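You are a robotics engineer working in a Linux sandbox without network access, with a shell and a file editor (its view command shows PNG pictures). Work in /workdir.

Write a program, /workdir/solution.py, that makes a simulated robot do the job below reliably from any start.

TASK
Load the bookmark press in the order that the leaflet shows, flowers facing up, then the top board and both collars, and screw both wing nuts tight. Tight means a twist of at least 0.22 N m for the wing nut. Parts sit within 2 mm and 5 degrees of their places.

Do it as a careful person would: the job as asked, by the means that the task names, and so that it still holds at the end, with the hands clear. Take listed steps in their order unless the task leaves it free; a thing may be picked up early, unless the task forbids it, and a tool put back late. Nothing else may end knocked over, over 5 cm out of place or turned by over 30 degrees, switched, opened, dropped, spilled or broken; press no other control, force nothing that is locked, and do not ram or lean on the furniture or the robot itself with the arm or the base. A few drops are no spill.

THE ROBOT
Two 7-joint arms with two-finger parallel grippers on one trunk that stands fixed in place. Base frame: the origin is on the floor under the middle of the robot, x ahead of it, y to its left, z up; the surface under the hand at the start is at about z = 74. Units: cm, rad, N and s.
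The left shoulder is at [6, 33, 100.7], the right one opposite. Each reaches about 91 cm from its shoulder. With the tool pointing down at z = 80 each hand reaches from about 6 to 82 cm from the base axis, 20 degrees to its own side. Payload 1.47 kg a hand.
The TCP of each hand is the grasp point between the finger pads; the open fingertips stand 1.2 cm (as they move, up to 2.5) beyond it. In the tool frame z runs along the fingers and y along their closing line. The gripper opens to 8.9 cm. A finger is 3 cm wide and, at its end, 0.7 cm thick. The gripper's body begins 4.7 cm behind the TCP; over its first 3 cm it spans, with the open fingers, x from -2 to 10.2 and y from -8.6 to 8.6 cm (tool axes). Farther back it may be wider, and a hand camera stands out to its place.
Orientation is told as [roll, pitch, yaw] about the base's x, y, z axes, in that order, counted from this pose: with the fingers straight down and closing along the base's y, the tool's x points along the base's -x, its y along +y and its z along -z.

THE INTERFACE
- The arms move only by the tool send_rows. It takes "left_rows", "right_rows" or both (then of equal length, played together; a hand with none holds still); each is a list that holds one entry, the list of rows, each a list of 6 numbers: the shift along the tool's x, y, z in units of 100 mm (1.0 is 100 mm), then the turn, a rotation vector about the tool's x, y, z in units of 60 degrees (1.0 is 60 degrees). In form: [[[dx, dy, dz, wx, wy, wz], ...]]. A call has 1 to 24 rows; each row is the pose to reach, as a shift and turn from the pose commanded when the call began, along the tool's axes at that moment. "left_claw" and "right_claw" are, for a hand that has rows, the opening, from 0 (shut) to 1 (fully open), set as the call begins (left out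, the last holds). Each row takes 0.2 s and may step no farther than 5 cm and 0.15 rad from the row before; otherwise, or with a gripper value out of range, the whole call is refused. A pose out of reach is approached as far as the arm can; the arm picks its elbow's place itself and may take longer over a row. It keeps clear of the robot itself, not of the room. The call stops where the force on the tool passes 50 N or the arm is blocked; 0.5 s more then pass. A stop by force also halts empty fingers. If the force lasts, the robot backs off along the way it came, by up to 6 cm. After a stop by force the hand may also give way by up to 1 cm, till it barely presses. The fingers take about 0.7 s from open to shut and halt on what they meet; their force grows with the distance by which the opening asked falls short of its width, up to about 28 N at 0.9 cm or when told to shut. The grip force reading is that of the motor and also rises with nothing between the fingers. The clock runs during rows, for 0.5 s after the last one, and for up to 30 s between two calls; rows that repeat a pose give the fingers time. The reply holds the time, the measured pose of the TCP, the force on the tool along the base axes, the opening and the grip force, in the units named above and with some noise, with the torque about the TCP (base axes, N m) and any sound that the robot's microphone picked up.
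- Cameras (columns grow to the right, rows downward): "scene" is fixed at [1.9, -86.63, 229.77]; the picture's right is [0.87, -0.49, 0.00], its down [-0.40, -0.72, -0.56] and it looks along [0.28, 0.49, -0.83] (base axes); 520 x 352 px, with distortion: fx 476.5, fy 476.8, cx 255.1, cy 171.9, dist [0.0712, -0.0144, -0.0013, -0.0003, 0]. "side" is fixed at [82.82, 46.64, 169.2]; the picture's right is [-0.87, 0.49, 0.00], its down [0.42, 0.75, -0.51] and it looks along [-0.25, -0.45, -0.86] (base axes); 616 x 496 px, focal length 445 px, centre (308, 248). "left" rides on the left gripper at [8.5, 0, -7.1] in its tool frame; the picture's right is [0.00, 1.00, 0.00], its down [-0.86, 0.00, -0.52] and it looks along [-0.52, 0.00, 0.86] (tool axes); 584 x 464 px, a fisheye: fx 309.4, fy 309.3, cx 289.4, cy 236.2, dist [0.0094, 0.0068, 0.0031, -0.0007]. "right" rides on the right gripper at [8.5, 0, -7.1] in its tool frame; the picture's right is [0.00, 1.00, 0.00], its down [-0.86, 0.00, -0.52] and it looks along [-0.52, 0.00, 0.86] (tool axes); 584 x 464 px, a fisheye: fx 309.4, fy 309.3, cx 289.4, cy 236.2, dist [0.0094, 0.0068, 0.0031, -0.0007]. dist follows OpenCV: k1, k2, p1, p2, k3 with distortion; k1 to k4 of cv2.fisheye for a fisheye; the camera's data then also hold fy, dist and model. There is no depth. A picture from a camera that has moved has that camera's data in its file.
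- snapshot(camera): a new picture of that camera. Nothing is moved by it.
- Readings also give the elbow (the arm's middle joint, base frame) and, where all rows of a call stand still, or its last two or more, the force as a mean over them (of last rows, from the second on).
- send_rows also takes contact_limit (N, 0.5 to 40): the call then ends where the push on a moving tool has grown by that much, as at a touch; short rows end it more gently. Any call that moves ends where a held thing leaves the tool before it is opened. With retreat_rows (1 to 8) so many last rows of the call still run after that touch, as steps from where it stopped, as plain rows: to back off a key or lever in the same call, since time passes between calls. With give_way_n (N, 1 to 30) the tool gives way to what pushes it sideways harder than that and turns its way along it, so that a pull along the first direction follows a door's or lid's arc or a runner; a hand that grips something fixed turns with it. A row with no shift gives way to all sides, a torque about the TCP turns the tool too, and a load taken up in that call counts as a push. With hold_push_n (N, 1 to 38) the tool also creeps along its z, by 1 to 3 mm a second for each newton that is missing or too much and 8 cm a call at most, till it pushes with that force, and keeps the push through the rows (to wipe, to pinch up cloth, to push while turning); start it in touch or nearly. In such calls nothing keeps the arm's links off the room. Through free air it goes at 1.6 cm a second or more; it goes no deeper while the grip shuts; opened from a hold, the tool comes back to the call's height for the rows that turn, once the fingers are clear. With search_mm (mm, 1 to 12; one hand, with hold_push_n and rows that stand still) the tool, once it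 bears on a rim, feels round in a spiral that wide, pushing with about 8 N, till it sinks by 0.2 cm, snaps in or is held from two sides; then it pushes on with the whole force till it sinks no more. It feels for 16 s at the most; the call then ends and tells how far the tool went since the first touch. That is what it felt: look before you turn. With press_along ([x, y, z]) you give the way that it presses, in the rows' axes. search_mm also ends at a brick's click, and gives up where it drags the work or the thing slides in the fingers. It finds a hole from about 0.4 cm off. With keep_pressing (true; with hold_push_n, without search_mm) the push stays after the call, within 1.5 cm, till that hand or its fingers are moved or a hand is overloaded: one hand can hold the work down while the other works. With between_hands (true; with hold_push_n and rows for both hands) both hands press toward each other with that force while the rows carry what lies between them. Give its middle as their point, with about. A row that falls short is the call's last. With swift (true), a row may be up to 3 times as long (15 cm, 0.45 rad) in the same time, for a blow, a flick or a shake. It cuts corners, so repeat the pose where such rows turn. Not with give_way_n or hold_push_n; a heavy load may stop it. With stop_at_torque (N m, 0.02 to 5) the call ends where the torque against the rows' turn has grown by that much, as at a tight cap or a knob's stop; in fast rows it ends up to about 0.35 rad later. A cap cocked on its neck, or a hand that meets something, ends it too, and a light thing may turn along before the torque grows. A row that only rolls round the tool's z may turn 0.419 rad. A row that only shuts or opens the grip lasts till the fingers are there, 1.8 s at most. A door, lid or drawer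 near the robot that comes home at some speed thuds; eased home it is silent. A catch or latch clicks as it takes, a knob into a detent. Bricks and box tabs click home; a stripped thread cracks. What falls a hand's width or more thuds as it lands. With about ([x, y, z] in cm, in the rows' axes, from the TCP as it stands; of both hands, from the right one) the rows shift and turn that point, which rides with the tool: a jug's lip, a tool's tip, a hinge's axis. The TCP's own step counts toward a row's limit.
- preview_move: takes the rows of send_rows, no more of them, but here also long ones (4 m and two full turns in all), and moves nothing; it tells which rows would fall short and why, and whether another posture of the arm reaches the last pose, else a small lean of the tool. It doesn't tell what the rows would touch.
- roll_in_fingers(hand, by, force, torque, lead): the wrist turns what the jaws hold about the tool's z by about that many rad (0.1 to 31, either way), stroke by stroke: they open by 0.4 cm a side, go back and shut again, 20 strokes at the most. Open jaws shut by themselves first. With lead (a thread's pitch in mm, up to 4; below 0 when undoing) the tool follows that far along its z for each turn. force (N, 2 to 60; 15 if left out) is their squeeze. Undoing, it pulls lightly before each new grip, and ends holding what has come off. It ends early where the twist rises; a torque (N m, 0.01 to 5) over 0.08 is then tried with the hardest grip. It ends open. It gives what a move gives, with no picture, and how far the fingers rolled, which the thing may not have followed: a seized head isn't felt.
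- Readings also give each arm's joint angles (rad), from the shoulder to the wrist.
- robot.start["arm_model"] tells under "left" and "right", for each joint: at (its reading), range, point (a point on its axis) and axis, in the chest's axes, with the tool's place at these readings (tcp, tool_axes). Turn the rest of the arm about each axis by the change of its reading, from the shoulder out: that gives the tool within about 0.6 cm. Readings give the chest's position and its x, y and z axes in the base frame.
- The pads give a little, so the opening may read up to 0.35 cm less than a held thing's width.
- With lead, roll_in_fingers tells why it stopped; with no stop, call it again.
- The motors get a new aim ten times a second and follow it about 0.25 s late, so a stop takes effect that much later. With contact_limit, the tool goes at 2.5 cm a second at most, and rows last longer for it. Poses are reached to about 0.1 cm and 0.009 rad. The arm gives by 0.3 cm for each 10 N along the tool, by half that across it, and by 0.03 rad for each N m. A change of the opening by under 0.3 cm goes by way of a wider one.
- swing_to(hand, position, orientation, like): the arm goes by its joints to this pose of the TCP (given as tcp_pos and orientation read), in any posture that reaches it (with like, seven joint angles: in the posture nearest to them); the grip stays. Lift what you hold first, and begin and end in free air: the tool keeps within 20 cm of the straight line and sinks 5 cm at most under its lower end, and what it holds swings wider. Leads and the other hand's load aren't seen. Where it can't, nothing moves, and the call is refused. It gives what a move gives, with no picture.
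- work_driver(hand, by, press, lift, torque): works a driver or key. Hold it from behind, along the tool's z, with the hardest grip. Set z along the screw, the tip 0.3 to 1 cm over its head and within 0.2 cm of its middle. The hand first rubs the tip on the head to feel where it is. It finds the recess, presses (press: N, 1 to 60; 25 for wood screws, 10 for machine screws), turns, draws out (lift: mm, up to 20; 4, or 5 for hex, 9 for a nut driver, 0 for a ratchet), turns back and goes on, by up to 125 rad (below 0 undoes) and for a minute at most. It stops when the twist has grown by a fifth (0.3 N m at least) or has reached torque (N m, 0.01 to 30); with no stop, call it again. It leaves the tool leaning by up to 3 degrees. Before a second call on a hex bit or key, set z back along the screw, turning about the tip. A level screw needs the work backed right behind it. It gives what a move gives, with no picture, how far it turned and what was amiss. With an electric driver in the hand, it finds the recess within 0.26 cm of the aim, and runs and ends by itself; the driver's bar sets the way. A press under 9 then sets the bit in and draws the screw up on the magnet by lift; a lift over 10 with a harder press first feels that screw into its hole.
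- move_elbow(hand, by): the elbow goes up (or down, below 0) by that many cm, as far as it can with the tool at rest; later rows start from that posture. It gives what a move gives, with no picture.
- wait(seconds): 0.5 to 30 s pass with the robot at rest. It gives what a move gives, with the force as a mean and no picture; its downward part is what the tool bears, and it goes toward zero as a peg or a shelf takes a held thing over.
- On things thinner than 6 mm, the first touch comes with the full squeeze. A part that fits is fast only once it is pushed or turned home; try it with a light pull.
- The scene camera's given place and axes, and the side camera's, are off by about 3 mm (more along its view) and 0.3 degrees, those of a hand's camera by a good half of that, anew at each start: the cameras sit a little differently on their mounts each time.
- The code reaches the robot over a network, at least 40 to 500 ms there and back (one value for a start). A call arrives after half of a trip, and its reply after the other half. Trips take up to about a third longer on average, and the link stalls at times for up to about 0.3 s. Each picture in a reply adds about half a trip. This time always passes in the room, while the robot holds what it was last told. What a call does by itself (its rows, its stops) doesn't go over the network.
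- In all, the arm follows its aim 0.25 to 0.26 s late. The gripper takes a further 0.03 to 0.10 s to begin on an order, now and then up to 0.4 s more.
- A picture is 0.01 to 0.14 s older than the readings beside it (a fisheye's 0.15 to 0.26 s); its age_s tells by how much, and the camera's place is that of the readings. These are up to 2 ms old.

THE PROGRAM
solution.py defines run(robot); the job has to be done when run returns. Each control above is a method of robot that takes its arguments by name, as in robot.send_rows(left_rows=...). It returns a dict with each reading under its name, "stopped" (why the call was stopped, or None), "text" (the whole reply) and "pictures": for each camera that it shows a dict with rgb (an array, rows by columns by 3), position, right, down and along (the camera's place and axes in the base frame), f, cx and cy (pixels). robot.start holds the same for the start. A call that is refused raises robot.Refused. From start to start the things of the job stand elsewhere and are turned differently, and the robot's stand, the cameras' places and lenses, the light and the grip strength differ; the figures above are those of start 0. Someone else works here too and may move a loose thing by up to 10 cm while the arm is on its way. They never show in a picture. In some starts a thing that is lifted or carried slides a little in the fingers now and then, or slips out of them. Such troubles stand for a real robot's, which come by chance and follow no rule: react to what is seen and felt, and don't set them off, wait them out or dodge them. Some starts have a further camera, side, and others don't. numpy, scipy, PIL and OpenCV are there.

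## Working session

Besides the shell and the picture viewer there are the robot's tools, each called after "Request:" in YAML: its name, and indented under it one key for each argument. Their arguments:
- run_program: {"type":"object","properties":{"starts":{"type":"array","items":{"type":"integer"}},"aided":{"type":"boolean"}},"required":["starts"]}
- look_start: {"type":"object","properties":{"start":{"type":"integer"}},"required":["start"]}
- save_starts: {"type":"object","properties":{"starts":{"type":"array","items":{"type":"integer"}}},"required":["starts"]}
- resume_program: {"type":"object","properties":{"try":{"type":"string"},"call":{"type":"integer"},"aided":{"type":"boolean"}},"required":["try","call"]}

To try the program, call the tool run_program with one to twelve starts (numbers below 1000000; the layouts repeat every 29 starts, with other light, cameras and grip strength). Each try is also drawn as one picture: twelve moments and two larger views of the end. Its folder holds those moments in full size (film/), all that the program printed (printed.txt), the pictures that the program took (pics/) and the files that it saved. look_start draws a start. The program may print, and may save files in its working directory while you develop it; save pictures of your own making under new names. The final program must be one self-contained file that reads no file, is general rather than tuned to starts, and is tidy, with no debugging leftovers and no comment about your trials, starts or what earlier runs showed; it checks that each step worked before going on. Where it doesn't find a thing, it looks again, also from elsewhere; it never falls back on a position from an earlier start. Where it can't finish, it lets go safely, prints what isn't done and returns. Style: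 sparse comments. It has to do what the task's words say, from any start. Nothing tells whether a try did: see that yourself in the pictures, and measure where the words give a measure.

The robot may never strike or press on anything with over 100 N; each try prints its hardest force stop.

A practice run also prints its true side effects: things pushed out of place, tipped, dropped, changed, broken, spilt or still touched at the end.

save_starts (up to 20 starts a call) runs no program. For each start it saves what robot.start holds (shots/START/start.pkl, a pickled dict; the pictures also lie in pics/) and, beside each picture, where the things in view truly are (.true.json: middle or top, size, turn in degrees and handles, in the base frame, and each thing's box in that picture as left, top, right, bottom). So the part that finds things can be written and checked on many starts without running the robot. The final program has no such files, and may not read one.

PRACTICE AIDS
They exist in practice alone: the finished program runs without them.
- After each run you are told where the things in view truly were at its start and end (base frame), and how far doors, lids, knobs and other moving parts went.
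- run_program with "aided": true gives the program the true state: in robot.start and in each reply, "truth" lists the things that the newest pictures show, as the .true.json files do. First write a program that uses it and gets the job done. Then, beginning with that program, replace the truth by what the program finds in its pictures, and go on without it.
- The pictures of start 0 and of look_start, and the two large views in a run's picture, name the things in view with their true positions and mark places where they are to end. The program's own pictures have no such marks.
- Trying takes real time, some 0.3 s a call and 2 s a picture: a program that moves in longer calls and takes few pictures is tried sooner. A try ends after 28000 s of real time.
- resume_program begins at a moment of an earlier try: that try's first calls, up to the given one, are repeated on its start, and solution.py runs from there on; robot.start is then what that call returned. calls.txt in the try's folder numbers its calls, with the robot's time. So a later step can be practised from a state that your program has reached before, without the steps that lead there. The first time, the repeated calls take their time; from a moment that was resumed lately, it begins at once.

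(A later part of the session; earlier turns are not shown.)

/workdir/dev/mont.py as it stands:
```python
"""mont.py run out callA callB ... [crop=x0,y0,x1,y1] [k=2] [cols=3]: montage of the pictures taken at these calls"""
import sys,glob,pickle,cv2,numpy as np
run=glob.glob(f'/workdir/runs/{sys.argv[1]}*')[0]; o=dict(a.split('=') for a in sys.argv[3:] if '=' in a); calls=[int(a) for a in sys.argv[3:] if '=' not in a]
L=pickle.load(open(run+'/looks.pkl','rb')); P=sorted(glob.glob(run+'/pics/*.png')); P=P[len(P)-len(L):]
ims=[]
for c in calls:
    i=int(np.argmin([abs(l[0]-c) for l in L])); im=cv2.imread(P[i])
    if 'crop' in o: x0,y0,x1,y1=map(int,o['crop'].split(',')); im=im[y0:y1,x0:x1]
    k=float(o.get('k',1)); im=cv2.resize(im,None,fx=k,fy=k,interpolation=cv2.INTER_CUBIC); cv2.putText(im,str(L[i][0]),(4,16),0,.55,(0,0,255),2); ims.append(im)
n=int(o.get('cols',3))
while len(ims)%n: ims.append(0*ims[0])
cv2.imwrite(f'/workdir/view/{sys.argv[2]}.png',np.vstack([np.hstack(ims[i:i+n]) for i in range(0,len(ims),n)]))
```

```bash
cd /workdir && for s in 129 109 93 79 125 92 90; do echo == $s; grep -E "STROKE|base (before|after)|nut sunk|TIGHT (1|2|3) " runs/016_start$s/log.txt | awk '{ if ($2=="STROKE") printf "%s/%s%s ", $4, $7, ($8=="None"?"":"*"); else if ($2=="TIGHT") printf "T%s ", $4; else print $0 }' | cut -c1-330; done
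```

```text
== 129
[282] nut sunk [ 0.018 -0.132 -0.29 ]
80.957/81.196 80.908/81.128 80.859/81.148 80.810/81.048 80.761/81.056 80.711/81.008 80.661/80.818 80.611/80.886 80.561/80.798 80.511/80.875 T0.040 T-0.010 [405] base before [59.747 -2.334 73.996] 24.529
[407] base after [59.894 -2.469 74.   ] 23.368
[438] nut sunk [ 0.061  0.032 -0.308]
80.945/81.179 80.895/81.008 80.846/81.087 80.796/80.977 80.747/80.886 80.698/80.828 80.649/80.866 80.600/80.847 80.551/80.768 80.502/80.716 T0.030 T0.020 [565] base before [61.312 -2.555 73.999] 23.368
[567] base after [60.946  0.042 74.   ] 4.062
T0.520 T0.520 [585] base before [60.887  0.12  74.   ] 4.062
[587] base after [60.861  0.146 74.   ] 2.510
== 109
[273] nut sunk [ 0.283  0.095 -0.342]
80.904/81.066 80.854/81.036 80.806/80.987 80.757/80.878 80.707/80.908 80.657/80.746 80.608/80.738 80.559/80.637 80.509/80.668 T0.030 T0.020 [415] base before [68.706  7.864 73.997] 86.580
[419] base after [68.202  7.907 74.   ] 82.935
[447] nut sunk [ 0.027  0.017 -0.295]
80.956/81.108 80.907/81.117 80.858/80.968 80.808/80.898 80.759/80.995 80.710/80.907 80.661/80.766 80.611/80.808 80.562/80.676 80.514/80.718 T0.070 T0.040 [564] base before [68.18   6.777 74.   ] 82.935
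[568] base after [66.588  6.814 74.   ] 93.518
T0.430 T0.480 [585] base before [66.429  6.805 74.   ] 93.518
[587] base after [66.55   6.891 73.999] 93.518
== 93
[314] nut sunk [-0.002 -0.042 -0.287]
80.960/81.256 80.911/81.138 80.862/81.156 80.813/81.107 80.763/81.128 80.714/81.006 80.665/80.978 80.616/80.946 80.567/80.936 80.517/80.788 T0.040 T0.060 [429] base before [38.631  7.931 73.997] 32.492
[431] base after [38.418  8.22  74.   ] 34.737
[463] nut sunk [-0.071 -0.207 -0.277]
80.972/81.207 80.923/81.329 80.874/81.068 80.824/80.887 80.775/80.958 80.725/80.896 80.676/80.855 80.626/80.966 80.576/80.846 80.526/80.828 80.476/80.696 T0.040 T0.000 [557] base before [38.907  7.774 73.999] 34.737
[561] base after [38.777  8.002 74.   ] 30.232
T0.400 T0.490 [578] base before [38.682  8.096 74.   ] 30.232
[584] base after [39.364  8.272 74.   ] 29.767
== 79
[232] nut sunk [ 0.056 -0.007 -0.291]
80.957/81.168 80.908/81.166 80.859/81.028 80.810/80.997 80.760/80.906 80.711/80.958 80.662/80.976 80.613/80.846 80.564/80.776 80.516/80.707 T0.010 T0.060 [355] base before [52.771 11.078 73.997] 175.885
[357] base after [52.884 10.812 74.   ] 172.711
[373] nut sunk [-0.057  0.12  -0.304]
80.947/81.068 80.898/81.036 80.848/80.967 80.799/80.975 80.750/80.906 80.700/80.845 80.651/80.798 80.603/80.715 80.554/80.628 80.505/80.697 T0.030 T0.020 [503] base before [53.926 10.952 73.999] 172.711
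[505] base after [54.385 10.028 74.   ] 178.806
T0.410 T0.510 [522] base before [54.385 10.028 74.   ] 178.806
[524] base after [54.385 10.028 74.   ] 178.806
== 125
[250] nut sunk [ 0.02  -0.085 -0.314]
80.935/81.087 80.886/81.048 80.838/80.968 80.789/80.875 80.740/80.946 80.691/80.818 80.642/80.767 80.593/80.717 80.544/80.728 80.495/80.597 T0.040 T0.060 [371] base before [63.437  9.157 73.997] 116.515
[373] base after [63.179  9.203 73.999] 118.615
[401] nut sunk [ 0.202  0.151 -0.315]
80.934/81.167 80.884/81.238 80.836/81.006 80.786/80.966 80.737/80.966 80.687/80.848 80.638/80.918 80.589/80.776 80.539/80.746 80.490/80.687 T0.030 T0.070 [520] base before [63.607  8.561 73.999] 118.615
[522] base after [63.607  8.561 73.999] 118.615
T0.350 T0.490 [540] base before [63.77   8.541 73.999] 118.615
[542] base after [64.121  8.686 74.   ] 116.861
== 92
[574] nut sunk [-0.052  0.063 -0.293]
80.955/81.238 80.906/81.178 80.857/81.206 80.808/81.066 80.759/81.047 80.711/80.956 80.662/80.978 80.613/80.907 80.564/80.865 80.515/80.696 T0.010 T0.010 [687] base before [45.27  -8.07  73.996] 112.974
[689] base after [45.332 -7.965 73.995] 112.974
[717] nut sunk [ 0.184  0.268 -0.052]
[727] nut sunk [ 0.049  0.202 -0.051]
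[737] nut sunk [-0.017  0.095 -0.27 ]
80.975/81.247 80.925/81.178 80.875/81.145 80.825/81.097 80.776/81.066 80.727/80.949 80.678/80.917 80.629/80.876 80.580/80.868 80.531/80.748 80.482/80.778 T0.010 T0.000 [858] base before [45.491 -7.424 73.993] 112.974
[860] base after [44.192 -7.62  74.   ] 104.833
T0.380 T0.370 [877] base before [44.282 -7.701 74.   ] 104.833
[879] base after [44.282 -7.701 74.   ] 104.833
== 90
[262] nut sunk [ 0.037 -0.014 -0.304]
80.943/81.246 80.893/81.258 80.844/81.188 80.795/81.096 80.745/81.098 80.696/81.047 80.647/80.966 80.598/80.886 80.549/80.795 80.500/80.786 T0.020 T0.030 [383] base before [37.216 15.062 73.997] 162.242
[385] base after [37.239 15.327 74.   ] 164.157
[414] nut sunk [-0.069  0.064 -0.358]
80.891/81.208 80.842/81.056 80.793/81.077 80.744/81.007 80.695/80.927 80.645/80.868 80.596/80.788 80.547/80.948 80.497/80.796 T0.020 T-0.010 [566] base before [37.172 14.851 73.999] 164.157
[568] base after [38.819 18.098 74.   ] 139.775
T0.370 T0.450 [585] base before [38.941 18.135 74.   ] 139.775
[587] base after [38.941 18.135 74.   ] 139.775
```

```bash
cd /workdir && awk -F'[][]' '$2>=507 && $2<=568' runs/016_start109/log.txt | grep -v "tip \|small " | cut -c1-190; for r in runs/01[456]_start*; do grep -E "TIGHT|nut sunk" $r/log.txt | awk '{if ($2=="nut") {s=1; sunk=$0} else if (s && $4>0.1) {for(i=1;i<=NF;i++) if ($i=="z") printf "%s ", $(i+1); s=0}}'; done
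```

```text
[507]  mv l 23 [67.17 -1.68 84.08] err [ 0.08  0.01 -0.11] op 0.35 F [0.  1.8 7.4] Tz 0.03 sag 0.30 J7 -1.30 {hold_push_n:8 stop_at_torque:0.080} 
[507] STROKE z 80.514 by hand 80.718 None
[508]  mv l 2 [67.17 -1.69 84.08] err [ 0.   -0.01  0.  ] op 0.35 F [1.4 2.6 2. ] Tz -0.03 sag 0.30 J7 -1.31  
[509]  mv l 11 [67.1  -1.88 83.84] err [-0.07 -0.2  -0.24] op 6.96 F [-0.3 -0.8 -0.4] Tz 0.02 sag 0.18 J7 1.68 {left_claw:0.790} 
[510] nutfit [67.019 -1.908 80.514] [-0.078 -0.225  0.001] dyaw 0.005 {0:0.975 1:1.000 2:0.643 3:0.643}
[511]  mv l 2 [66.93 -2.04 84.13] err [-0.09 -0.13 -0.04] op 6.96 F [ 0.1 -1.1 -0.1] Tz -0.05 sag 0.18 J7 1.69  
[512]  mv l 4 [66.95 -2.06 84.11] err [-0.06 -0.14 -0.03] op 0.33 F [ 1.4 -0.9 -0.1] Tz -0.04 sag 0.18 J7 1.69 {left_claw:0.000} 
[513]  mv l 3 [66.97 -2.05 84.1 ] err [-0.07 -0.13 -0.04] op 0.33 F [-2.8  0.2  8.4] Tz 0.00 sag 0.19 J7 1.69 {hold_push_n:8} 
[514]  mv l 3 [67.   -2.07 84.1 ] err [ 0.01 -0.21  0.41] op 0.33 F [-7.2  2.4 16.2] Tz 0.03 sag 0.18 J7 1.69 {hold_push_n:16} 
[515]  mv l 3 [66.98 -2.06 84.05] err [ 0.12 -0.33  0.75] op 0.33 F [-6.8  1.8 23.6] Tz 0.05 sag 0.16 J7 1.69 {hold_push_n:25} 
[516]  mv l 3 [67.   -2.05 83.95] err [ 0.27 -0.43  1.06] op 0.33 F [-3.7 -0.3 23.1] Tz 0.03 sag 0.16 J7 1.69 {hold_push_n:25} 
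[517]  mv l 3 [66.95 -2.06 83.9 ] err [ 0.22 -0.44  1.06] op 0.33 F [-4.5  0.4 24.6] Tz 0.03 sag 0.13 J7 1.57 {hold_push_n:25} 
[518]  mv l 3 [66.94 -2.05 83.9 ] err [ 0.29 -0.52  1.18] op 0.33 F [-1.4 -1.1 24.9] Tz 0.07 sag 0.15 J7 1.57 {hold_push_n:25} 
[518] TIGHT 2 0.070 0.030 F [ 1.264  1.254 24.9  ] z 80.513 by hand 80.539 op 0.330
[519]  mv l 3 [66.94 -2.05 83.89] err [ 0.29 -0.52  1.17] op 0.33 F [-3.   0.2 25.7] Tz 0.01 sag 0.12 J7 1.47 {hold_push_n:25} 
[520]  mv l 3 [66.93 -2.04 83.89] err [ 0.33 -0.59  1.21] op 0.33 F [-1.  -1.7 25.4] Tz 0.04 sag 0.13 J7 1.46 {hold_push_n:25} 
[520] TIGHT 3 0.040 0.010 F [ 1.81   0.783 25.4  ] z 80.511 by hand 80.529 op 0.330
[521]  mv l 6 [66.91 -1.95 83.86] err [ 0.31 -0.5   1.15] op 0.33 F [-3.1 -0.8 25.7] Tz 0.02 sag 0.09 J7 1.18 {hold_push_n:25} 
[522]  mv l 3 [66.9  -1.95 83.86] err [ 0.35 -0.57  1.19] op 0.33 F [-0.8 -2.5 25.4] Tz 0.02 sag 0.04 J7 1.17 {hold_push_n:25} 
[522] TIGHT 4 0.020 0.020 F [ 2.579  0.486 25.4  ] z 80.506 by hand 80.499 op 0.330
[523]  mv l 6 [66.89 -1.91 83.87] err [ 0.34 -0.53  1.17] op 0.33 F [-1.4 -2.2 24.8] Tz 0.04 sag 0.01 J7 0.89 {hold_push_n:25} 
[524]  mv l 3 [66.89 -1.91 83.87] err [ 0.36 -0.56  1.13] op 0.33 F [-2.9 -1.7 25.5] Tz 0.04 sag 0.02 J7 0.89 {hold_push_n:25} 
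[524] TIGHT 5 0.040 0.040 F [ 2.044  2.669 25.5  ] z 80.501 by hand 80.509 op 0.330
[525]  mv l 6 [66.9  -1.86 83.87] err [ 0.37 -0.51  1.16] op 0.33 F [-2.7  0.1 24.8] Tz 0.02 sag 0.02 J7 0.61 {hold_push_n:25} 
[526]  mv l 3 [66.89 -1.84 83.88] err [ 0.4  -0.57  1.13] op 0.33 F [-0.3 -2.3 24.3] Tz 0.04 sag 0.04 J7 0.61 {hold_push_n:25} 
[526] TIGHT 6 0.040 0.020 F [ 2.319  0.015 24.3  ] z 80.497 by hand 80.519 op 0.330
[527]  mv l 6 [66.92 -1.79 83.84] err [ 0.43 -0.52  1.05] op 0.33 F [-0.1 -0.1 26.4] Tz 0.05 sag 0.08 J7 0.32 {hold_push_n:25} 
[528]  mv l 3 [66.92 -1.79 83.84] err [ 0.43 -0.6   1.2 ] op 0.33 F [-0.9 -2.8 24.6] Tz 0.03 sag 0.09 J7 0.32 {hold_push_n:25} 
[528] TIGHT 7 0.030 0.050 F [ 2.889  0.549 24.6  ] z 80.492 by hand 80.479 op 0.330
[529]  mv l 6 [66.94 -1.75 83.83] err [ 0.45 -0.56  1.09] op 0.33 F [ 0.9 -2.2 24.3] Tz 0.05 sag 0.12 J7 0.04 {hold_push_n:25} 
[530]  mv l 3 [66.95 -1.75 83.83] err [ 0.43 -0.6   1.08] op 0.33 F [-1.5 -2.  24.7] Tz 0.01 sag 0.09 J7 0.04 {hold_push_n:25} 
[530] TIGHT 8 0.010 0.050 F [ 2.169  1.243 24.7  ] z 80.487 by hand 80.469 op 0.330
[531]  mv l 6 [66.95 -1.71 83.83] err [ 0.43 -0.56  1.1 ] op 0.33 F [ 2.  -2.7 25.3] Tz 0.03 sag 0.16 J7 -0.25 {hold_push_n:25} 
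[532]  mv l 3 [66.96 -1.7  83.83] err [ 0.39 -0.57  1.13] op 0.33 F [-1.1 -2.  26.4] Tz 0.04 sag 0.16 J7 -0.25 {hold_push_n:25} 
[532] TIGHT 9 0.040 0.030 F [ 2.12   0.846 26.4  ] z 80.482 by hand 80.469 op 0.330
[533]  mv l 6 [67.   -1.68 83.82] err [ 0.43 -0.55  1.18] op 0.33 F [ 0.5 -2.3 25.6] Tz 0.04 sag 0.18 J7 -0.53 {hold_push_n:25} 
[534]  mv l 3 [67.   -1.67 83.82] err [ 0.41 -0.57  1.14] op 0.33 F [ 1.2 -2.2 25. ] Tz 0.00 sag 0.18 J7 -0.53 {hold_push_n:25} 
[534] TIGHT 10 0.000 0.040 F [ 2.036 -1.461 25.   ] z 80.477 by hand 80.459 op 0.330
[535]  mv l 6 [67.06 -1.66 83.83] err [ 0.47 -0.56  1.12] op 0.33 F [-0.2 -2.7 24.6] Tz 0.04 sag 0.21 J7 -0.81 {hold_push_n:25} 
[536]  mv l 3 [67.06 -1.66 83.83] err [ 0.46 -0.59  1.09] op 0.33 F [ 0.8 -2.6 26.5] Tz 0.05 sag 0.21 J7 -0.81 {hold_push_n:25} 
[536] TIGHT 11 0.050 0.040 F [ 2.482 -1.114 26.5  ] z 80.473 by hand 80.469 op 0.330
[537]  mv l 6 [67.13 -1.69 83.82] err [ 0.53 -0.62  1.18] op 0.33 F [ 1.6 -4.6 23.2] Tz 0.08 sag 0.26 J7 -1.10 {hold_push_n:25} 
[538]  mv l 3 [67.13 -1.69 83.82] err [ 0.49 -0.61  1.02] op 0.33 F [-0.2  0.  25.4] Tz 0.04 sag 0.30 J7 -1.10 {hold_push_n:25} 
[538] TIGHT 12 0.040 0.080 F [ 0.025  0.198 25.4  ] z 80.468 by hand 80.459 op 0.330
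[539]  mv l 6 [67.17 -1.71 83.82] err [ 0.53 -0.63  1.13] op 0.33 F [ 2.9 -4.1 24.5] Tz 0.19 sag 0.30 J7 -1.38 {hold_push_n:25} 
[540]  mv l 3 [67.18 -1.71 83.82] err [ 0.47 -0.62  1.09] op 0.33 F [ 0.2 -2.9 26.3] Tz 0.09 sag 0.34 J7 -1.39 {hold_push_n:25} 
[540] TIGHT 13 0.090 0.190 F [ 2.853 -0.555 26.3  ] z 80.463 by hand 80.459 op 0.330
[541]  mv l 6 [67.21 -1.71 83.81] err [ 0.5  -0.62  1.17] op 0.41 F [ 3.1 -4.4 25.1] Tz 0.24 sag 0.40 J7 -1.67 {hold_push_n:25} 
[542]  mv l 3 [67.22 -1.71 83.81] err [ 0.44 -0.62  1.12] op 0.37 F [ 1.7 -3.9 24.6] Tz 0.14 sag 0.41 J7 -1.67 {hold_push_n:25} 
[542] TIGHT 14 0.140 0.240 F [ 3.661 -2.167 24.6  ] z 80.459 by hand 80.446 op 0.370
[543]  mv l 3 [67.24 -1.73 83.81] err [ 0.46 -0.64  1.09] op 0.39 F [-0.8 -2.4 25. ] Tz 0.32 sag 0.39 J7 -1.78 {hold_push_n:25} 
[544]  mv l 3 [67.23 -1.73 83.81] err [ 0.46 -0.67  1.11] op 0.39 F [ 2.4 -4.5 24.8] Tz 0.19 sag 0.38 J7 -1.78 {hold_push_n:25} 
[544] TIGHT 15 0.190 0.320 F [ 4.171 -2.935 24.8  ] z 80.457 by hand 80.445 op 0.390
[545]  mv l 3 [67.23 -1.74 83.81] err [ 0.46 -0.68  1.1 ] op 0.39 F [ 2.3 -5.9 23.8] Tz 0.37 sag 0.41 J7 -1.89 {hold_push_n:25} 
[546]  mv l 3 [67.23 -1.74 83.81] err [ 0.4  -0.64  1.05] op 0.39 F [ 2.2 -5.3 24.3] Tz 0.23 sag 0.40 J7 -1.90 {hold_push_n:25} 
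[546] TIGHT 16 0.230 0.370 F [ 4.989 -2.835 24.3  ] z 80.455 by hand 80.445 op 0.390
[547]  mv l 7 [67.4  -1.8  83.84] err [ 0.17 -0.06  0.03] op 0.39 F [-6.8  4.6 17.7] Tz 0.03 sag 0.42 J7 -1.93  
[548]  mv l 11 [67.28 -1.81 82.49] err [ 0.05 -0.07 -1.32] op 6.96 F [ 0.3 -0.2  0.9] Tz 0.01 sag 0.01 J7 1.09 {left_claw:0.790} 
[549] nutfit [67.097 -1.956 80.456] [ 0.078 -0.049  0.001] dyaw -0.013 {0:0.825 1:1.000 2:0.786 3:0.429}
[550]  mv l 7 [67.04 -2.01 84.08] err [-0.06 -0.05 -0.03] op 6.96 F [-0.4  0.3  0.3] Tz 0.03 sag 0.04 J7 1.10  
[551]  mv l 4 [67.03 -1.97 84.07] err [-0.02  0.03 -0.01] op 0.33 F [-0.2  0.3  0.2] Tz 0.11 sag 0.04 J7 1.10 {left_claw:0.000} 
[552]  mv l 3 [67.03 -1.97 84.06] err [-0.01  0.   -0.02] op 0.33 F [-4.5  1.8  8.1] Tz 0.07 sag 0.04 J7 1.10 {hold_push_n:8} 
[553]  mv l 3 [67.03 -1.97 84.06] err [ 0.07 -0.09  0.4 ] op 0.33 F [-6.3  3.8 15. ] Tz 0.11 sag 0.02 J7 1.10 {hold_push_n:16} 
[554]  mv l 3 [67.04 -1.95 83.97] err [ 0.2  -0.22  0.65] op 0.33 F [-6.9  3.  23.2] Tz 0.14 sag 0.06 J7 1.10 {hold_push_n:25} 
[555]  mv l 3 [67.04 -1.94 83.94] err [ 0.32 -0.35  1.11] op 0.33 F [-5.8  1.9 23.2] Tz 0.15 sag 0.04 J7 1.10 {hold_push_n:25} 
[556]  mv l 3 [67.04 -1.94 83.84] err [ 0.32 -0.35  1.02] op 0.37 F [-3.4  1.1 24. ] Tz 0.49 sag 0.05 J7 1.00 {hold_push_n:25} 
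[557]  mv l 3 [67.03 -1.94 83.84] err [ 0.37 -0.45  1.15] op 0.37 F [-3.9  0.3 25.4] Tz 0.32 sag 0.03 J7 0.99 {hold_push_n:25} 
[557] TIGHT 17 0.320 0.490 F [ 0.182  3.907 25.4  ] z 80.454 by hand 80.476 op 0.370
[558]  mv l 3 [67.04 -1.93 83.84] err [ 0.38 -0.44  1.21] op 0.37 F [-2.8 -0.3 24. ] Tz 0.59 sag 0.00 J7 0.88 {hold_push_n:25} 
[559]  mv l 3 [67.03 -1.92 83.84] err [ 0.42 -0.51  1.12] op 0.37 F [-1.4 -0.1 23.5] Tz 0.38 sag 0.02 J7 0.88 {hold_push_n:25} 
[559] TIGHT 18 0.380 0.590 F [ 0.271  1.377 23.5  ] z 80.452 by hand 80.476 op 0.370
[560]  mv l 3 [67.03 -1.91 83.83] err [ 0.42 -0.5   1.07] op 0.37 F [-1.6 -1.  25. ] Tz 0.58 sag 0.02 J7 0.77 {hold_push_n:25} 
[561]  mv l 3 [67.02 -1.91 83.83] err [ 0.43 -0.56  1.16] op 0.37 F [-0.5 -0.8 25.5] Tz 0.41 sag 0.02 J7 0.77 {hold_push_n:25} 
[561] TIGHT 19 0.410 0.580 F [ 0.855  0.398 25.5  ] z 80.450 by hand 80.466 op 0.370
[562]  mv l 7 [67.12 -1.94 83.83] err [ 0.1  -0.03  0.  ] op 0.37 F [-4.9  5.2 15.4] Tz 0.21 sag 0.01 J7 0.76  
[563]  mv l 4 [67.12 -1.97 83.76] err [ 0.1  -0.06 -0.07] op 6.97 F [ 0.4  0.3 -0.5] Tz 0.01 sag 0.00 J7 0.76 {left_claw:0.790} 
[564]  mv l 7 [67.02 -1.93 86.49] err [-0.01 -0.01 -1.27] op 6.97 F [-0.6 -0.4  0.7] Tz 0.01 sag 0.03 J7 0.76  
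[564] base before [68.18   6.777 74.   ] 82.935
[565]  mv l 15 [68.26  6.75 85.93] err [ 0.08 -0.03  0.13] op 8.91 F [-0.5 -0.3  0. ] Tz 0.02 sag 0.15 J7 1.77 {left_claw:1.000} 
[566] lid board [-0.012  0.085 -0.005] -0.003 {0:0.188 1:0.000 2:0.219 3:0.143 4:0.333 5:0.250} card
[567]  mv l 20 [68.11  6.83 96.03] err [-0.07  0.05  0.03] op 8.91 F [0.3 0.3 0.5] Tz 0.00 sag 0.12 J7 0.03 {left_claw:1.000} 
[568] base after [66.588  6.814 74.   ] 93.518
[568] DONE nut
80.565 80.559 80.508 80.490 80.484 80.471 80.503 80.478 80.400 80.459 80.441 80.427 80.451 80.435 80.453 80.445 80.440 80.381 80.456 80.427 80.458 80.463 
```

```bash
cd /workdir && for s in 92 90 106 88 128 84; do echo == $s; grep -E "INJECT|LOST|searched|drag |restage|DONE" runs/016_start$s/log.txt | grep -A4 INJECT | cut -c1-170 | grep -v "^--"; tail -1 runs/016_start$s/printed.txt | cut -c1-200; done; grep -l "LOST" runs/0*/log.txt | head -30
```

```text
== 92
[57] INJECT pink [ 52.519 -25.36   83.65 ] base [-18.712   0.156   9.65 ]
[60] LOST pink [ 52.53  -25.381  83.63 ]
[66] searched pink [(array([ 52.501, -25.318,  73.997]), np.float64(1.0617900803956965e-05), np.float64(1.0))]
[73] restage [ 58.391 -39.195  75.202]
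[96] restage [59. -3. 74.]
[187] INJECT card [ 63.446 -35.449  83.713] base [-32.262  -5.986   9.713]
[190] LOST card [ 63.471 -35.449  83.723]
[196] searched card [(array([48.993, 18.598, 75.209]), np.float64(0.0014251357247121522), 1.8913433908045978), (array([ 63.501, -35.323,  75.032]), np.float64(0.136659844
[212] DONE card
[223] LOST white [50.853  3.806 83.791]
[292] INJECT card [ 60.175 -32.005  83.603] base [-27.812  -4.222   9.603]
[295] LOST card [ 60.165 -32.015  83.583]
[301] searched card [(array([ 60.156, -32.029,  75.335]), np.float64(0.12897724411246317), np.float64(0.9965277777777778))]
[321] restage [53.  0. 74.]
[345] DONE card
[373] INJECT felt [60.603 11.468 83.587] base [ 12.067 -21.632   9.587]
[376] LOST felt [60.569 11.428 83.587]
[382] searched felt [(array([60.548, 11.43 , 75.194]), np.float64(0.00032790229971014324), np.float64(0.953125))]
[397] DONE felt
[404] restage [65.348 17.39  75.203]
[476] INJECT collar [51.896 -6.322 82.529] base [-0.876 -6.668  8.529]
[479] LOST collar [51.872 -6.348 82.499]
[483] searched collar [(array([ 67.541, -17.153,  74.   ]), np.float64(2.1152076281599584e-05), np.float32(0.99418247)), (array([51.894, -5.853, 74.   ]), np.float64(2.09
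[492] LOST collar [ 67.543 -17.166  73.999]
[494] searched collar [(array([51.853, -5.809, 74.   ]), np.float64(1.815628682164476e-05), np.float32(0.90839654)), (array([ 59.289, -22.389,  74.   ]), np.float64(1.762
[536] INJECT nut [73.135 -8.69  82.464] base [-11.395 -25.283   8.467]
[539] LOST nut [73.135 -8.7   82.474]
[541] searched nut [(array([ 78.499, -25.229,  73.999]), np.float64(3.9186251978756986e-05), np.float32(0.940271)), (array([73.178, -8.71 , 74.   ]), np.float64(3.2091016
[553] restage [ 56. -18.  74.]
[689] DONE nut
Not done:  (a wing nut would not tighten)
== 90
[120] INJECT blue [38.135  8.932 83.869] base [-2.922  6.905  9.869]
[123] LOST blue [38.162  8.834 83.869]
[129] searched blue [(array([36.711,  7.743, 73.999]), np.float64(6.17758958508862e-05), np.float64(1.0))]
[136] LOST blue [36.763  7.796 75.646]
[142] searched blue [(array([36.607,  7.853, 73.995]), np.float64(0.00010879865474379728), np.float64(1.0))]
[208] INJECT collar [54.677 11.384 82.521] base [-17.889  -0.5     8.521]
[211] LOST collar [54.755 11.379 82.491]
[213] searched collar [(array([65.13 , 13.373, 74.   ]), np.float64(1.2668677703461938e-05), np.float32(1.1083946)), (array([54.955, 11.401, 74.   ]), np.float64(1.170015
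[229] DONE collar
[247] DONE collar
Not done:  (a wing nut would not tighten)
== 106
[55] INJECT pink [ 58.255 -24.061  83.797] base [-16.778  12.454   9.797]
[58] LOST pink [ 58.263 -24.08   83.757]
[64] searched pink [(array([ 58.334, -24.123,  75.205]), np.float64(0.00022640674167499417), np.float64(1.0))]
[77] restage [53.  6. 74.]
[101] restage [47.  9. 74.]
[213] INJECT card [ 60.621 -19.632  83.611] base [-18.078   7.6     9.611]
[216] LOST card [ 60.638 -19.502  83.582]
[222] searched card [(array([ 60.439, -19.653,  75.628]), np.float64(0.1578440167930488), np.float64(0.986359126984127))]
[236] restage [53.  6. 74.]
[260] DONE card
[268] INJECT blue [ 50.018 -22.018  83.536] base [-8.296 12.342  9.536]
[271] LOST blue [ 50.018 -22.018  83.536]
[277] searched blue [(array([ 50.084, -22.046,  75.132]), np.float64(0.10764437645842284), np.float64(1.0))]
[293] restage [53.  6. 74.]
[317] DONE blue
[326] INJECT felt [51.188  3.921 83.601] base [ -3.565 -13.197   9.601]
[329] LOST felt [51.177  3.87  83.601]
[335] searched felt [(array([51.249,  3.877, 73.993]), np.float64(0.0005958220715757449), np.float64(0.978670634920635))]
[350] restage [ 41. -24.  74.]
[375] restage [47.  9. 74.]
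[460] INJECT board [44.497 -7.786 83.967] base [ 0.302 -0.18   9.967]
[463] LOST board [44.397 -7.816 83.907]
[508] searched board []
Not done: board, collar, collar, nut, nut (no board is to be seen)
== 88
[39] INJECT felt [63.787  2.121 83.869] base [-0.105 -9.671  9.873]
[42] LOST felt [63.744  2.134 83.849]
[49] searched felt [(array([58.789, 35.952, 75.194]), np.float64(0.0020977368090513734), 6.96875), (array([63.636,  2.407, 75.3  ]), np.float64(0.5540555250535617), np.fl
[64] DONE felt
[79] DONE pink
[118] INJECT card [ 59.931 -14.21   83.777] base [ -6.423 -25.14    9.777]
[121] LOST card [ 59.921 -14.175  83.787]
[127] searched card [(array([ 59.908, -14.191,  75.005]), np.float64(0.10618001955426563), np.float64(0.9907407407407408))]
[150] DONE card
[158] INJECT blue [ 48.683 -11.884  83.563] base [-17.156 -21.133   9.563]
[161] LOST blue [ 48.693 -11.884  83.583]
[167] searched blue [(array([ 48.669, -11.834,  74.896]), np.float64(0.08137211552772582), np.float64(0.9861111111111112))]
[172] LOST blue [ 48.669 -11.834  74.896]
[178] searched blue [(array([43.927, -9.81 , 74.791]), np.float64(0.07771279199095373), np.float64(0.9861111111111112))]
[223] INJECT felt [63.475  5.116 83.486] base [-0.002 -6.606  9.486]
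[226] LOST felt [63.505  5.136 83.506]
[232] searched felt [(array([63.328,  4.83 , 77.11 ]), np.float64(0.14939515082745225), np.float64(0.9913194444444443))]
[250] restage [62. -9. 74.]
[273] restage [62. -9. 74.]
[340] INJECT collar [67.533 11.996 82.64 ] base [ 5.037 -0.459  8.641]
[343] LOST collar [67.503 11.996 82.63 ]
[351] searched collar [(array([69.708,  7.853, 74.   ]), np.float64(4.960089162418374e-05), np.float32(0.76552093))]
[353] LOST collar [69.708  7.853 74.   ]
[361] searched collar [(array([69.689,  7.817, 74.   ]), np.float64(5.168714943899294e-05), np.float32(0.77011037))]
Not done: collar, nut, nut (the collar would not go on)
== 128
[103] INJECT card [49.866 10.6   83.775] base [12.199  2.296  9.775]
[106] LOST card [49.856 10.6   83.765]
[112] searched card [(array([51.548, 12.983, 74.951]), np.float64(0.41168170061688353), np.float64(1.0))]
[112] drag card [51.548 12.983 74.951] 0.412 6.000 3.000 2.356 0.000 0 0.000 left [43.592 16.505 74.   ] 2.906
[121] LOST card [43.592 16.505 74.   ]
[238] INJECT collar [ 55.723 -10.852  83.911] base [-9.725 -1.463  9.911]
[241] LOST collar [ 55.747 -10.842  83.921]
[264] searched collar [(array([ 56.018, -14.283,  74.   ]), np.float64(4.2319990377200394e-05), np.float32(0.71390027)), (array([ 84.526, -30.938,  74.   ]), np.float64(1
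[268] LOST collar [ 56.018 -14.283  74.   ]
[292] searched collar [(array([ 56.011, -14.313,  74.   ]), np.float64(4.14833742042149e-05), np.float32(0.70550203)), (array([ 84.495, -30.878,  74.   ]), np.float64(2.9
Not done: collar, collar, nut, nut (the collar would not go on)
== 84
[103] INJECT card [54.042 24.269 83.553] base [-0.464  5.651  9.553]
[106] LOST card [54.032 24.279 83.563]
[112] searched card [(array([53.133, 25.963, 74.523]), np.float64(0.06961471712597471), np.float64(1.0))]
[130] DONE card
[146] DONE blue
[154] INJECT felt [64.671 32.431 83.744] base [10.026 13.973  9.744]
[157] LOST felt [64.75  32.399 83.764]
[163] searched felt [(array([65.137, 32.201, 75.151]), np.float64(0.056751874234070625), np.float64(0.9481646825396824))]
[187] DONE felt
[197] restage [69.277 38.591 75.202]
[228] INJECT collar [55.17  22.749 82.567] base [0.684 4.153 8.567]
[231] LOST collar [55.163 22.736 82.537]
[233] searched collar [(array([74.456, 21.008, 74.   ]), np.float64(2.3947793334682112e-06), np.float32(2.7457056)), (array([55.227, 22.796, 74.   ]), np.float64(1.803216
[250] DONE collar
[272] LOST collar [55.157 22.775 74.002]
Not done: collar, nut, nut (the collar could not be gripped)
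runs/013_start0/log.txt
runs/013_start8/log.txt
runs/014_start42/log.txt
runs/015_start51/log.txt
runs/015_start69/log.txt
runs/015_start71/log.txt
runs/016_start106/log.txt
runs/016_start109/log.txt
runs/016_start123/log.txt
runs/016_start128/log.txt
runs/016_start129/log.txt
runs/016_start84/log.txt
runs/016_start88/log.txt
runs/016_start90/log.txt
runs/016_start92/log.txt
runs/016_start93/log.txt
```

```bash
cd /workdir && python dev/mont.py 016_start106 a 465 467 469 471 cols=4 && python dev/mont.py 016_start88 b 345 347 349 351 cols=4 && python dev/mont.py 016_start128 c 243 245 247 249 cols=4 && python - <<'E'
import cv2,numpy as np
cv2.imwrite('/workdir/view/a.png',np.vstack([cv2.imread(f'/workdir/view/{n}.png')[:, :584*3] for n in 'abc']))
E
awk -F'[][]' '$2>=455 && $2<=472' runs/016_start106/log.txt | cut -c1-190;  awk -F'[][]' '$2>=250 && $2<=330' runs/016_start84/log.txt | cut -c1-170 | head -40
```

```text
[455]  mv l 8 [73.86 30.95 77.71] err [-0.11 -0.08 -0.06] op 6.65 F [ 0.  -0.4 -0.4] Tz -0.01 sag 0.24 J7 -1.40 {contact_limit:4.000} 
[456]  mv l 4 [73.87 30.93 77.77] err [-0.09 -0.1   0.  ] op 5.19 F [0.3 0.6 2.9] Tz 0.01 sag 0.24 J7 -1.40 {left_claw:0.000} 
[457]  mv l 9 [73.86 31.02 80.24] err [-0.1  -0.01 -0.03] op 5.19 F [-0.4  1.  -0.4] Tz 0.02 sag 0.26 J7 -1.40  
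[458] held board q 0.940 [-0.106  0.027  2.391] rv [-0.    -0.015  0.   ] {0:0.905 1:1.000 2:1.000 4:0.917}
[459]  mv l 24 [49.22 -1.52 86.34] err [-0.27  0.25  0.08] op 5.19 F [ 0.2  0.2 -1.1] Tz -0.01 sag 0.12 J7 0.32  
[460]  mv l 4 [44.57 -7.77 86.36] err [-0.25  0.25  0.1 ] op 5.19 F [ 0.9  0.  -1.2] Tz 0.03 sag 0.11 J7 0.68  
[460] INJECT board [44.497 -7.786 83.967] base [ 0.302 -0.18   9.967]
[461]  mv l 4 [44.47 -7.8  86.29] err [-0.35  0.22  0.02] op 8.85 F [0.  0.9 0. ] Tz -0.01 sag 0.11 J7 0.68 {left_claw:0.993} 
[462]  mv l 4 [44.47 -7.8  86.3 ] err [-0.35  0.21  0.03] op 0.00 F [ 0.1  0.1 -0.5] Tz -0.01 sag 0.11 J7 0.68 {left_claw:0.000} 
[463] LOST board [44.397 -7.816 83.907]
[464]  mv l 2 [44.48 -7.87 85.82] err [-0.27  0.16  0.02] op 8.88 F [0.  0.9 0.5] Tz -0.04 sag 0.11 J7 0.67 {left_claw:1.000} 
[465] lid board [ 0.1   -0.076  0.001] 0.003 {0:0.188 1:1.000 2:0.062 3:0.000 4:0.417 5:0.083} felt
[466]  mv l 7 [42.16 -9.05 88.03] err [-0.25  0.12  0.23] op 8.88 F [ 0.  -0.1 -0.8] Tz -0.01 sag 0.11 J7 0.71 {left_claw:1.000} 
[467] lid board [0.04  0.012 0.001] -0.012 {0:0.219 2:0.875 3:0.000 4:0.500 5:0.167} felt
[468]  mv l 20 [ 27.08  46.2  101.94] err [ 0.08  0.2  -0.06] op 8.88 F [ 0.1 -0.4  0.6] Tz -0.04 sag 0.40 J7 0.30 {left_claw:1.000} 
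[469]  mv r 16 [44.23 -7.72 95.87] err [-0.17  0.1  -0.13] op 8.88 F [ 0.3  0.9 -0.3] Tz 0.02 sag 0.01 J7 -0.02 {right_claw:1.000} 
[471]  mv r 10 [44.21 -7.79 99.97] err [-0.19  0.03 -0.03] op 8.88 F [-0.7  0.  -0.1] Tz 0.01 sag 0.00 J7 -1.22 {right_claw:1.000} 
[250] tip [ 0.029 -0.063 -0.001] 0.687 1.000
[250] collar landed True [-0.031  0.054 -0.002] {0:1.000 1:1.000}
[250] DONE collar
[250] fetch collar [55.227 22.796 74.   ] left False cost 2.600 skew 0.000 [0.    0.332 3.065]
[251]  mv l 20 [55.23 23.13 81.97] err [ 0.   0.  -0.1] op 8.88 F [-0.3  0.9  0.4] Tz -0.01 sag 0.12 J7 -2.27 {left_claw:1.000} 
[253]  mv l 8 [55.51 23.47 80.52] err [0.32 0.36 1.25] op 4.19 F [-6.5  5.  25. ] Tz -0.27 sag 0.13 J7 -2.31 {left_claw:0.451} 
[254]  mv l 7 [55.61 23.55 80.47] err [0.42 0.44 3.4 ] op 4.00 F [0.  0.5 0.4] Tz 0.01 sag 0.14 J7 -2.31 {contact_limit:4.000} stopped in row 3 (left hand): the force on 
[255]  mv l 7 [55.51 23.55 82.03] err [ 0.32  0.44 -0.04] op 4.00 F [-0.5  0.5 -1.7] Tz 0.03 sag 0.11 J7 -2.27  
[255] fetch collar [55.187 22.783 74.003] left False cost 2.600 skew 0.000 [0.    0.332 3.065]
[256]  mv l 2 [55.51 23.56 82.03] err [ 0.32  0.45 -0.04] op 8.88 F [1.  0.7 0. ] Tz -0.04 sag 0.13 J7 -2.27 {left_claw:1.000} 
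[258]  mv l 8 [55.41 23.44 79.23] err [ 0.24  0.33 -0.04] op 4.10 F [-0.6  1.6 -1.1] Tz -0.03 sag 0.14 J7 -2.33 {left_claw:0.451} 
[259]  mv l 7 [55.47 23.45 78.91] err [0.3  0.34 1.84] op 4.05 F [-0.3 -0.1  0.9] Tz -0.03 sag 0.13 J7 -2.33 {contact_limit:4.000} stopped in row 3 (left hand): the force
[260]  mv l 7 [55.38 23.42 82.04] err [ 0.21  0.31 -0.03] op 4.05 F [ 0.9  0.2 -0.2] Tz 0.01 sag 0.11 J7 -2.27  
[260] fetch collar [55.166 22.776 74.002] left False cost 2.600 skew 0.000 [0.    0.332 3.065]
[261]  mv l 2 [55.39 23.41 82.04] err [ 0.22  0.3  -0.03] op 8.84 F [-0.7 -0.4  0.3] Tz -0.02 sag 0.11 J7 -2.27 {left_claw:1.000} 
[263]  mv l 8 [55.48 23.44 79.3 ] err [0.33 0.31 0.03] op 4.00 F [0.3 0.  0.5] Tz 0.00 sag 0.13 J7 -2.32 {left_claw:0.451} 
[264]  mv l 7 [55.48 23.45 78.89] err [0.33 0.32 1.82] op 4.00 F [1.  1.1 1.4] Tz -0.02 sag 0.14 J7 -2.33 {contact_limit:4.000} stopped in row 3 (left hand): the force on
[265]  mv l 7 [55.3  23.37 82.19] err [0.15 0.24 0.12] op 3.93 F [-0.4 -0.2 -0.4] Tz -0.01 sag 0.11 J7 -2.26  
[265] fetch collar [55.149 22.795 74.003] left False cost 2.600 skew 0.000 [0.    0.332 3.065]
[266]  mv l 2 [55.3  23.36 82.17] err [0.15 0.23 0.1 ] op 8.88 F [ 0.2 -0.2 -0.3] Tz -0.01 sag 0.11 J7 -2.26 {left_claw:1.000} 
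[268]  mv l 8 [55.42 23.35 79.21] err [ 0.26  0.24 -0.06] op 4.05 F [-0.2  0.8  0. ] Tz 0.00 sag 0.13 J7 -2.32 {left_claw:0.451} 
[269]  mv l 7 [55.37 23.35 78.88] err [0.21 0.24 1.81] op 4.08 F [0.3 2.  0.6] Tz -0.05 sag 0.13 J7 -2.33 {contact_limit:4.000} stopped in row 3 (left hand): the force on
[270]  mv l 7 [55.34 23.31 82.13] err [0.18 0.2  0.06] op 4.03 F [-0.2 -0.1  0.9] Tz -0.02 sag 0.11 J7 -2.26  
[270] fetch collar [55.157 22.775 74.002] left False cost 2.600 skew 0.000 [0.    0.332 3.065]
[271]  mv l 2 [55.37 23.33 82.03] err [ 0.21  0.22 -0.04] op 8.88 F [0.4 0.1 0.3] Tz 0.01 sag 0.12 J7 -2.26 {left_claw:1.000} 
[272] LOST collar [55.157 22.775 74.002]
[273]  mv l 21 [55.23 22.85 96.07] err [0.07 0.08 0.07] op 8.88 F [-0.1  0.1  0. ] Tz 0.00 sag 0.04 J7 -0.02 {left_claw:1.000} 
[274] searched collar [(array([55.23 , 22.752, 74.   ]), np.float64(1.2788313358509309e-05), np.float32(1.0537744))]
[274] fetch collar [55.23  22.752 74.   ] left False cost 2.600 skew 0.000 [0.    0.332 3.065]
[275]  mv l 21 [55.31 23.19 82.21] err [0.08 0.11 0.14] op 8.88 F [ 0.6 -0.5  1.1] Tz 0.00 sag 0.12 J7 -2.25 {left_claw:1.000} 
[277]  mv l 8 [55.29 23.26 79.39] err [0.1  0.14 0.12] op 4.06 F [-1.2  2.5  1. ] Tz -0.08 sag 0.13 J7 -2.32 {left_claw:0.451} 
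[278]  mv l 7 [55.32 23.27 79.2 ] err [0.13 0.15 2.13] op 4.03 F [-0.2  1.9  0. ] Tz -0.05 sag 0.12 J7 -2.32 {contact_limit:4.000} stopped in row 2 (left hand): the force
[279]  mv l 7 [55.28 23.32 82.04] err [ 0.09  0.2  -0.03] op 4.05 F [0.2 0.2 0.4] Tz -0.01 sag 0.10 J7 -2.27  
[279] fetch collar [55.192 22.791 74.003] left False cost 2.600 skew 0.000 [0.    0.332 3.065]
[280]  mv l 2 [55.28 23.31 82.1 ] err [0.09 0.19 0.03] op 8.84 F [-0.2 -0.2  1.4] Tz 0.01 sag 0.11 J7 -2.26 {left_claw:1.000} 
[282]  mv l 8 [55.23 23.22 79.36] err [0.08 0.11 0.09] op 4.00 F [-1.   1.4 -0.2] Tz -0.01 sag 0.12 J7 -2.32 {left_claw:0.451} 
[283]  mv l 7 [55.22 23.24 79.3 ] err [0.07 0.13 2.23] op 4.00 F [1.1 2.  0.8] Tz -0.01 sag 0.13 J7 -2.32 {contact_limit:4.000} stopped in row 2 (left hand): the force on
[284]  mv l 7 [55.27 23.15 81.99] err [ 0.12  0.04 -0.08] op 4.00 F [ 0.3  0.9 -0.1] Tz -0.01 sag 0.10 J7 -2.26  
[284] fetch collar [55.146 22.779 74.003] left False cost 2.600 skew 0.000 [0.    0.332 3.065]
[285]  mv l 2 [55.27 23.14 82.14] err [0.12 0.03 0.07] op 8.85 F [-0.6  0.1 -0.3] Tz -0.01 sag 0.11 J7 -2.26 {left_claw:1.000} 
```

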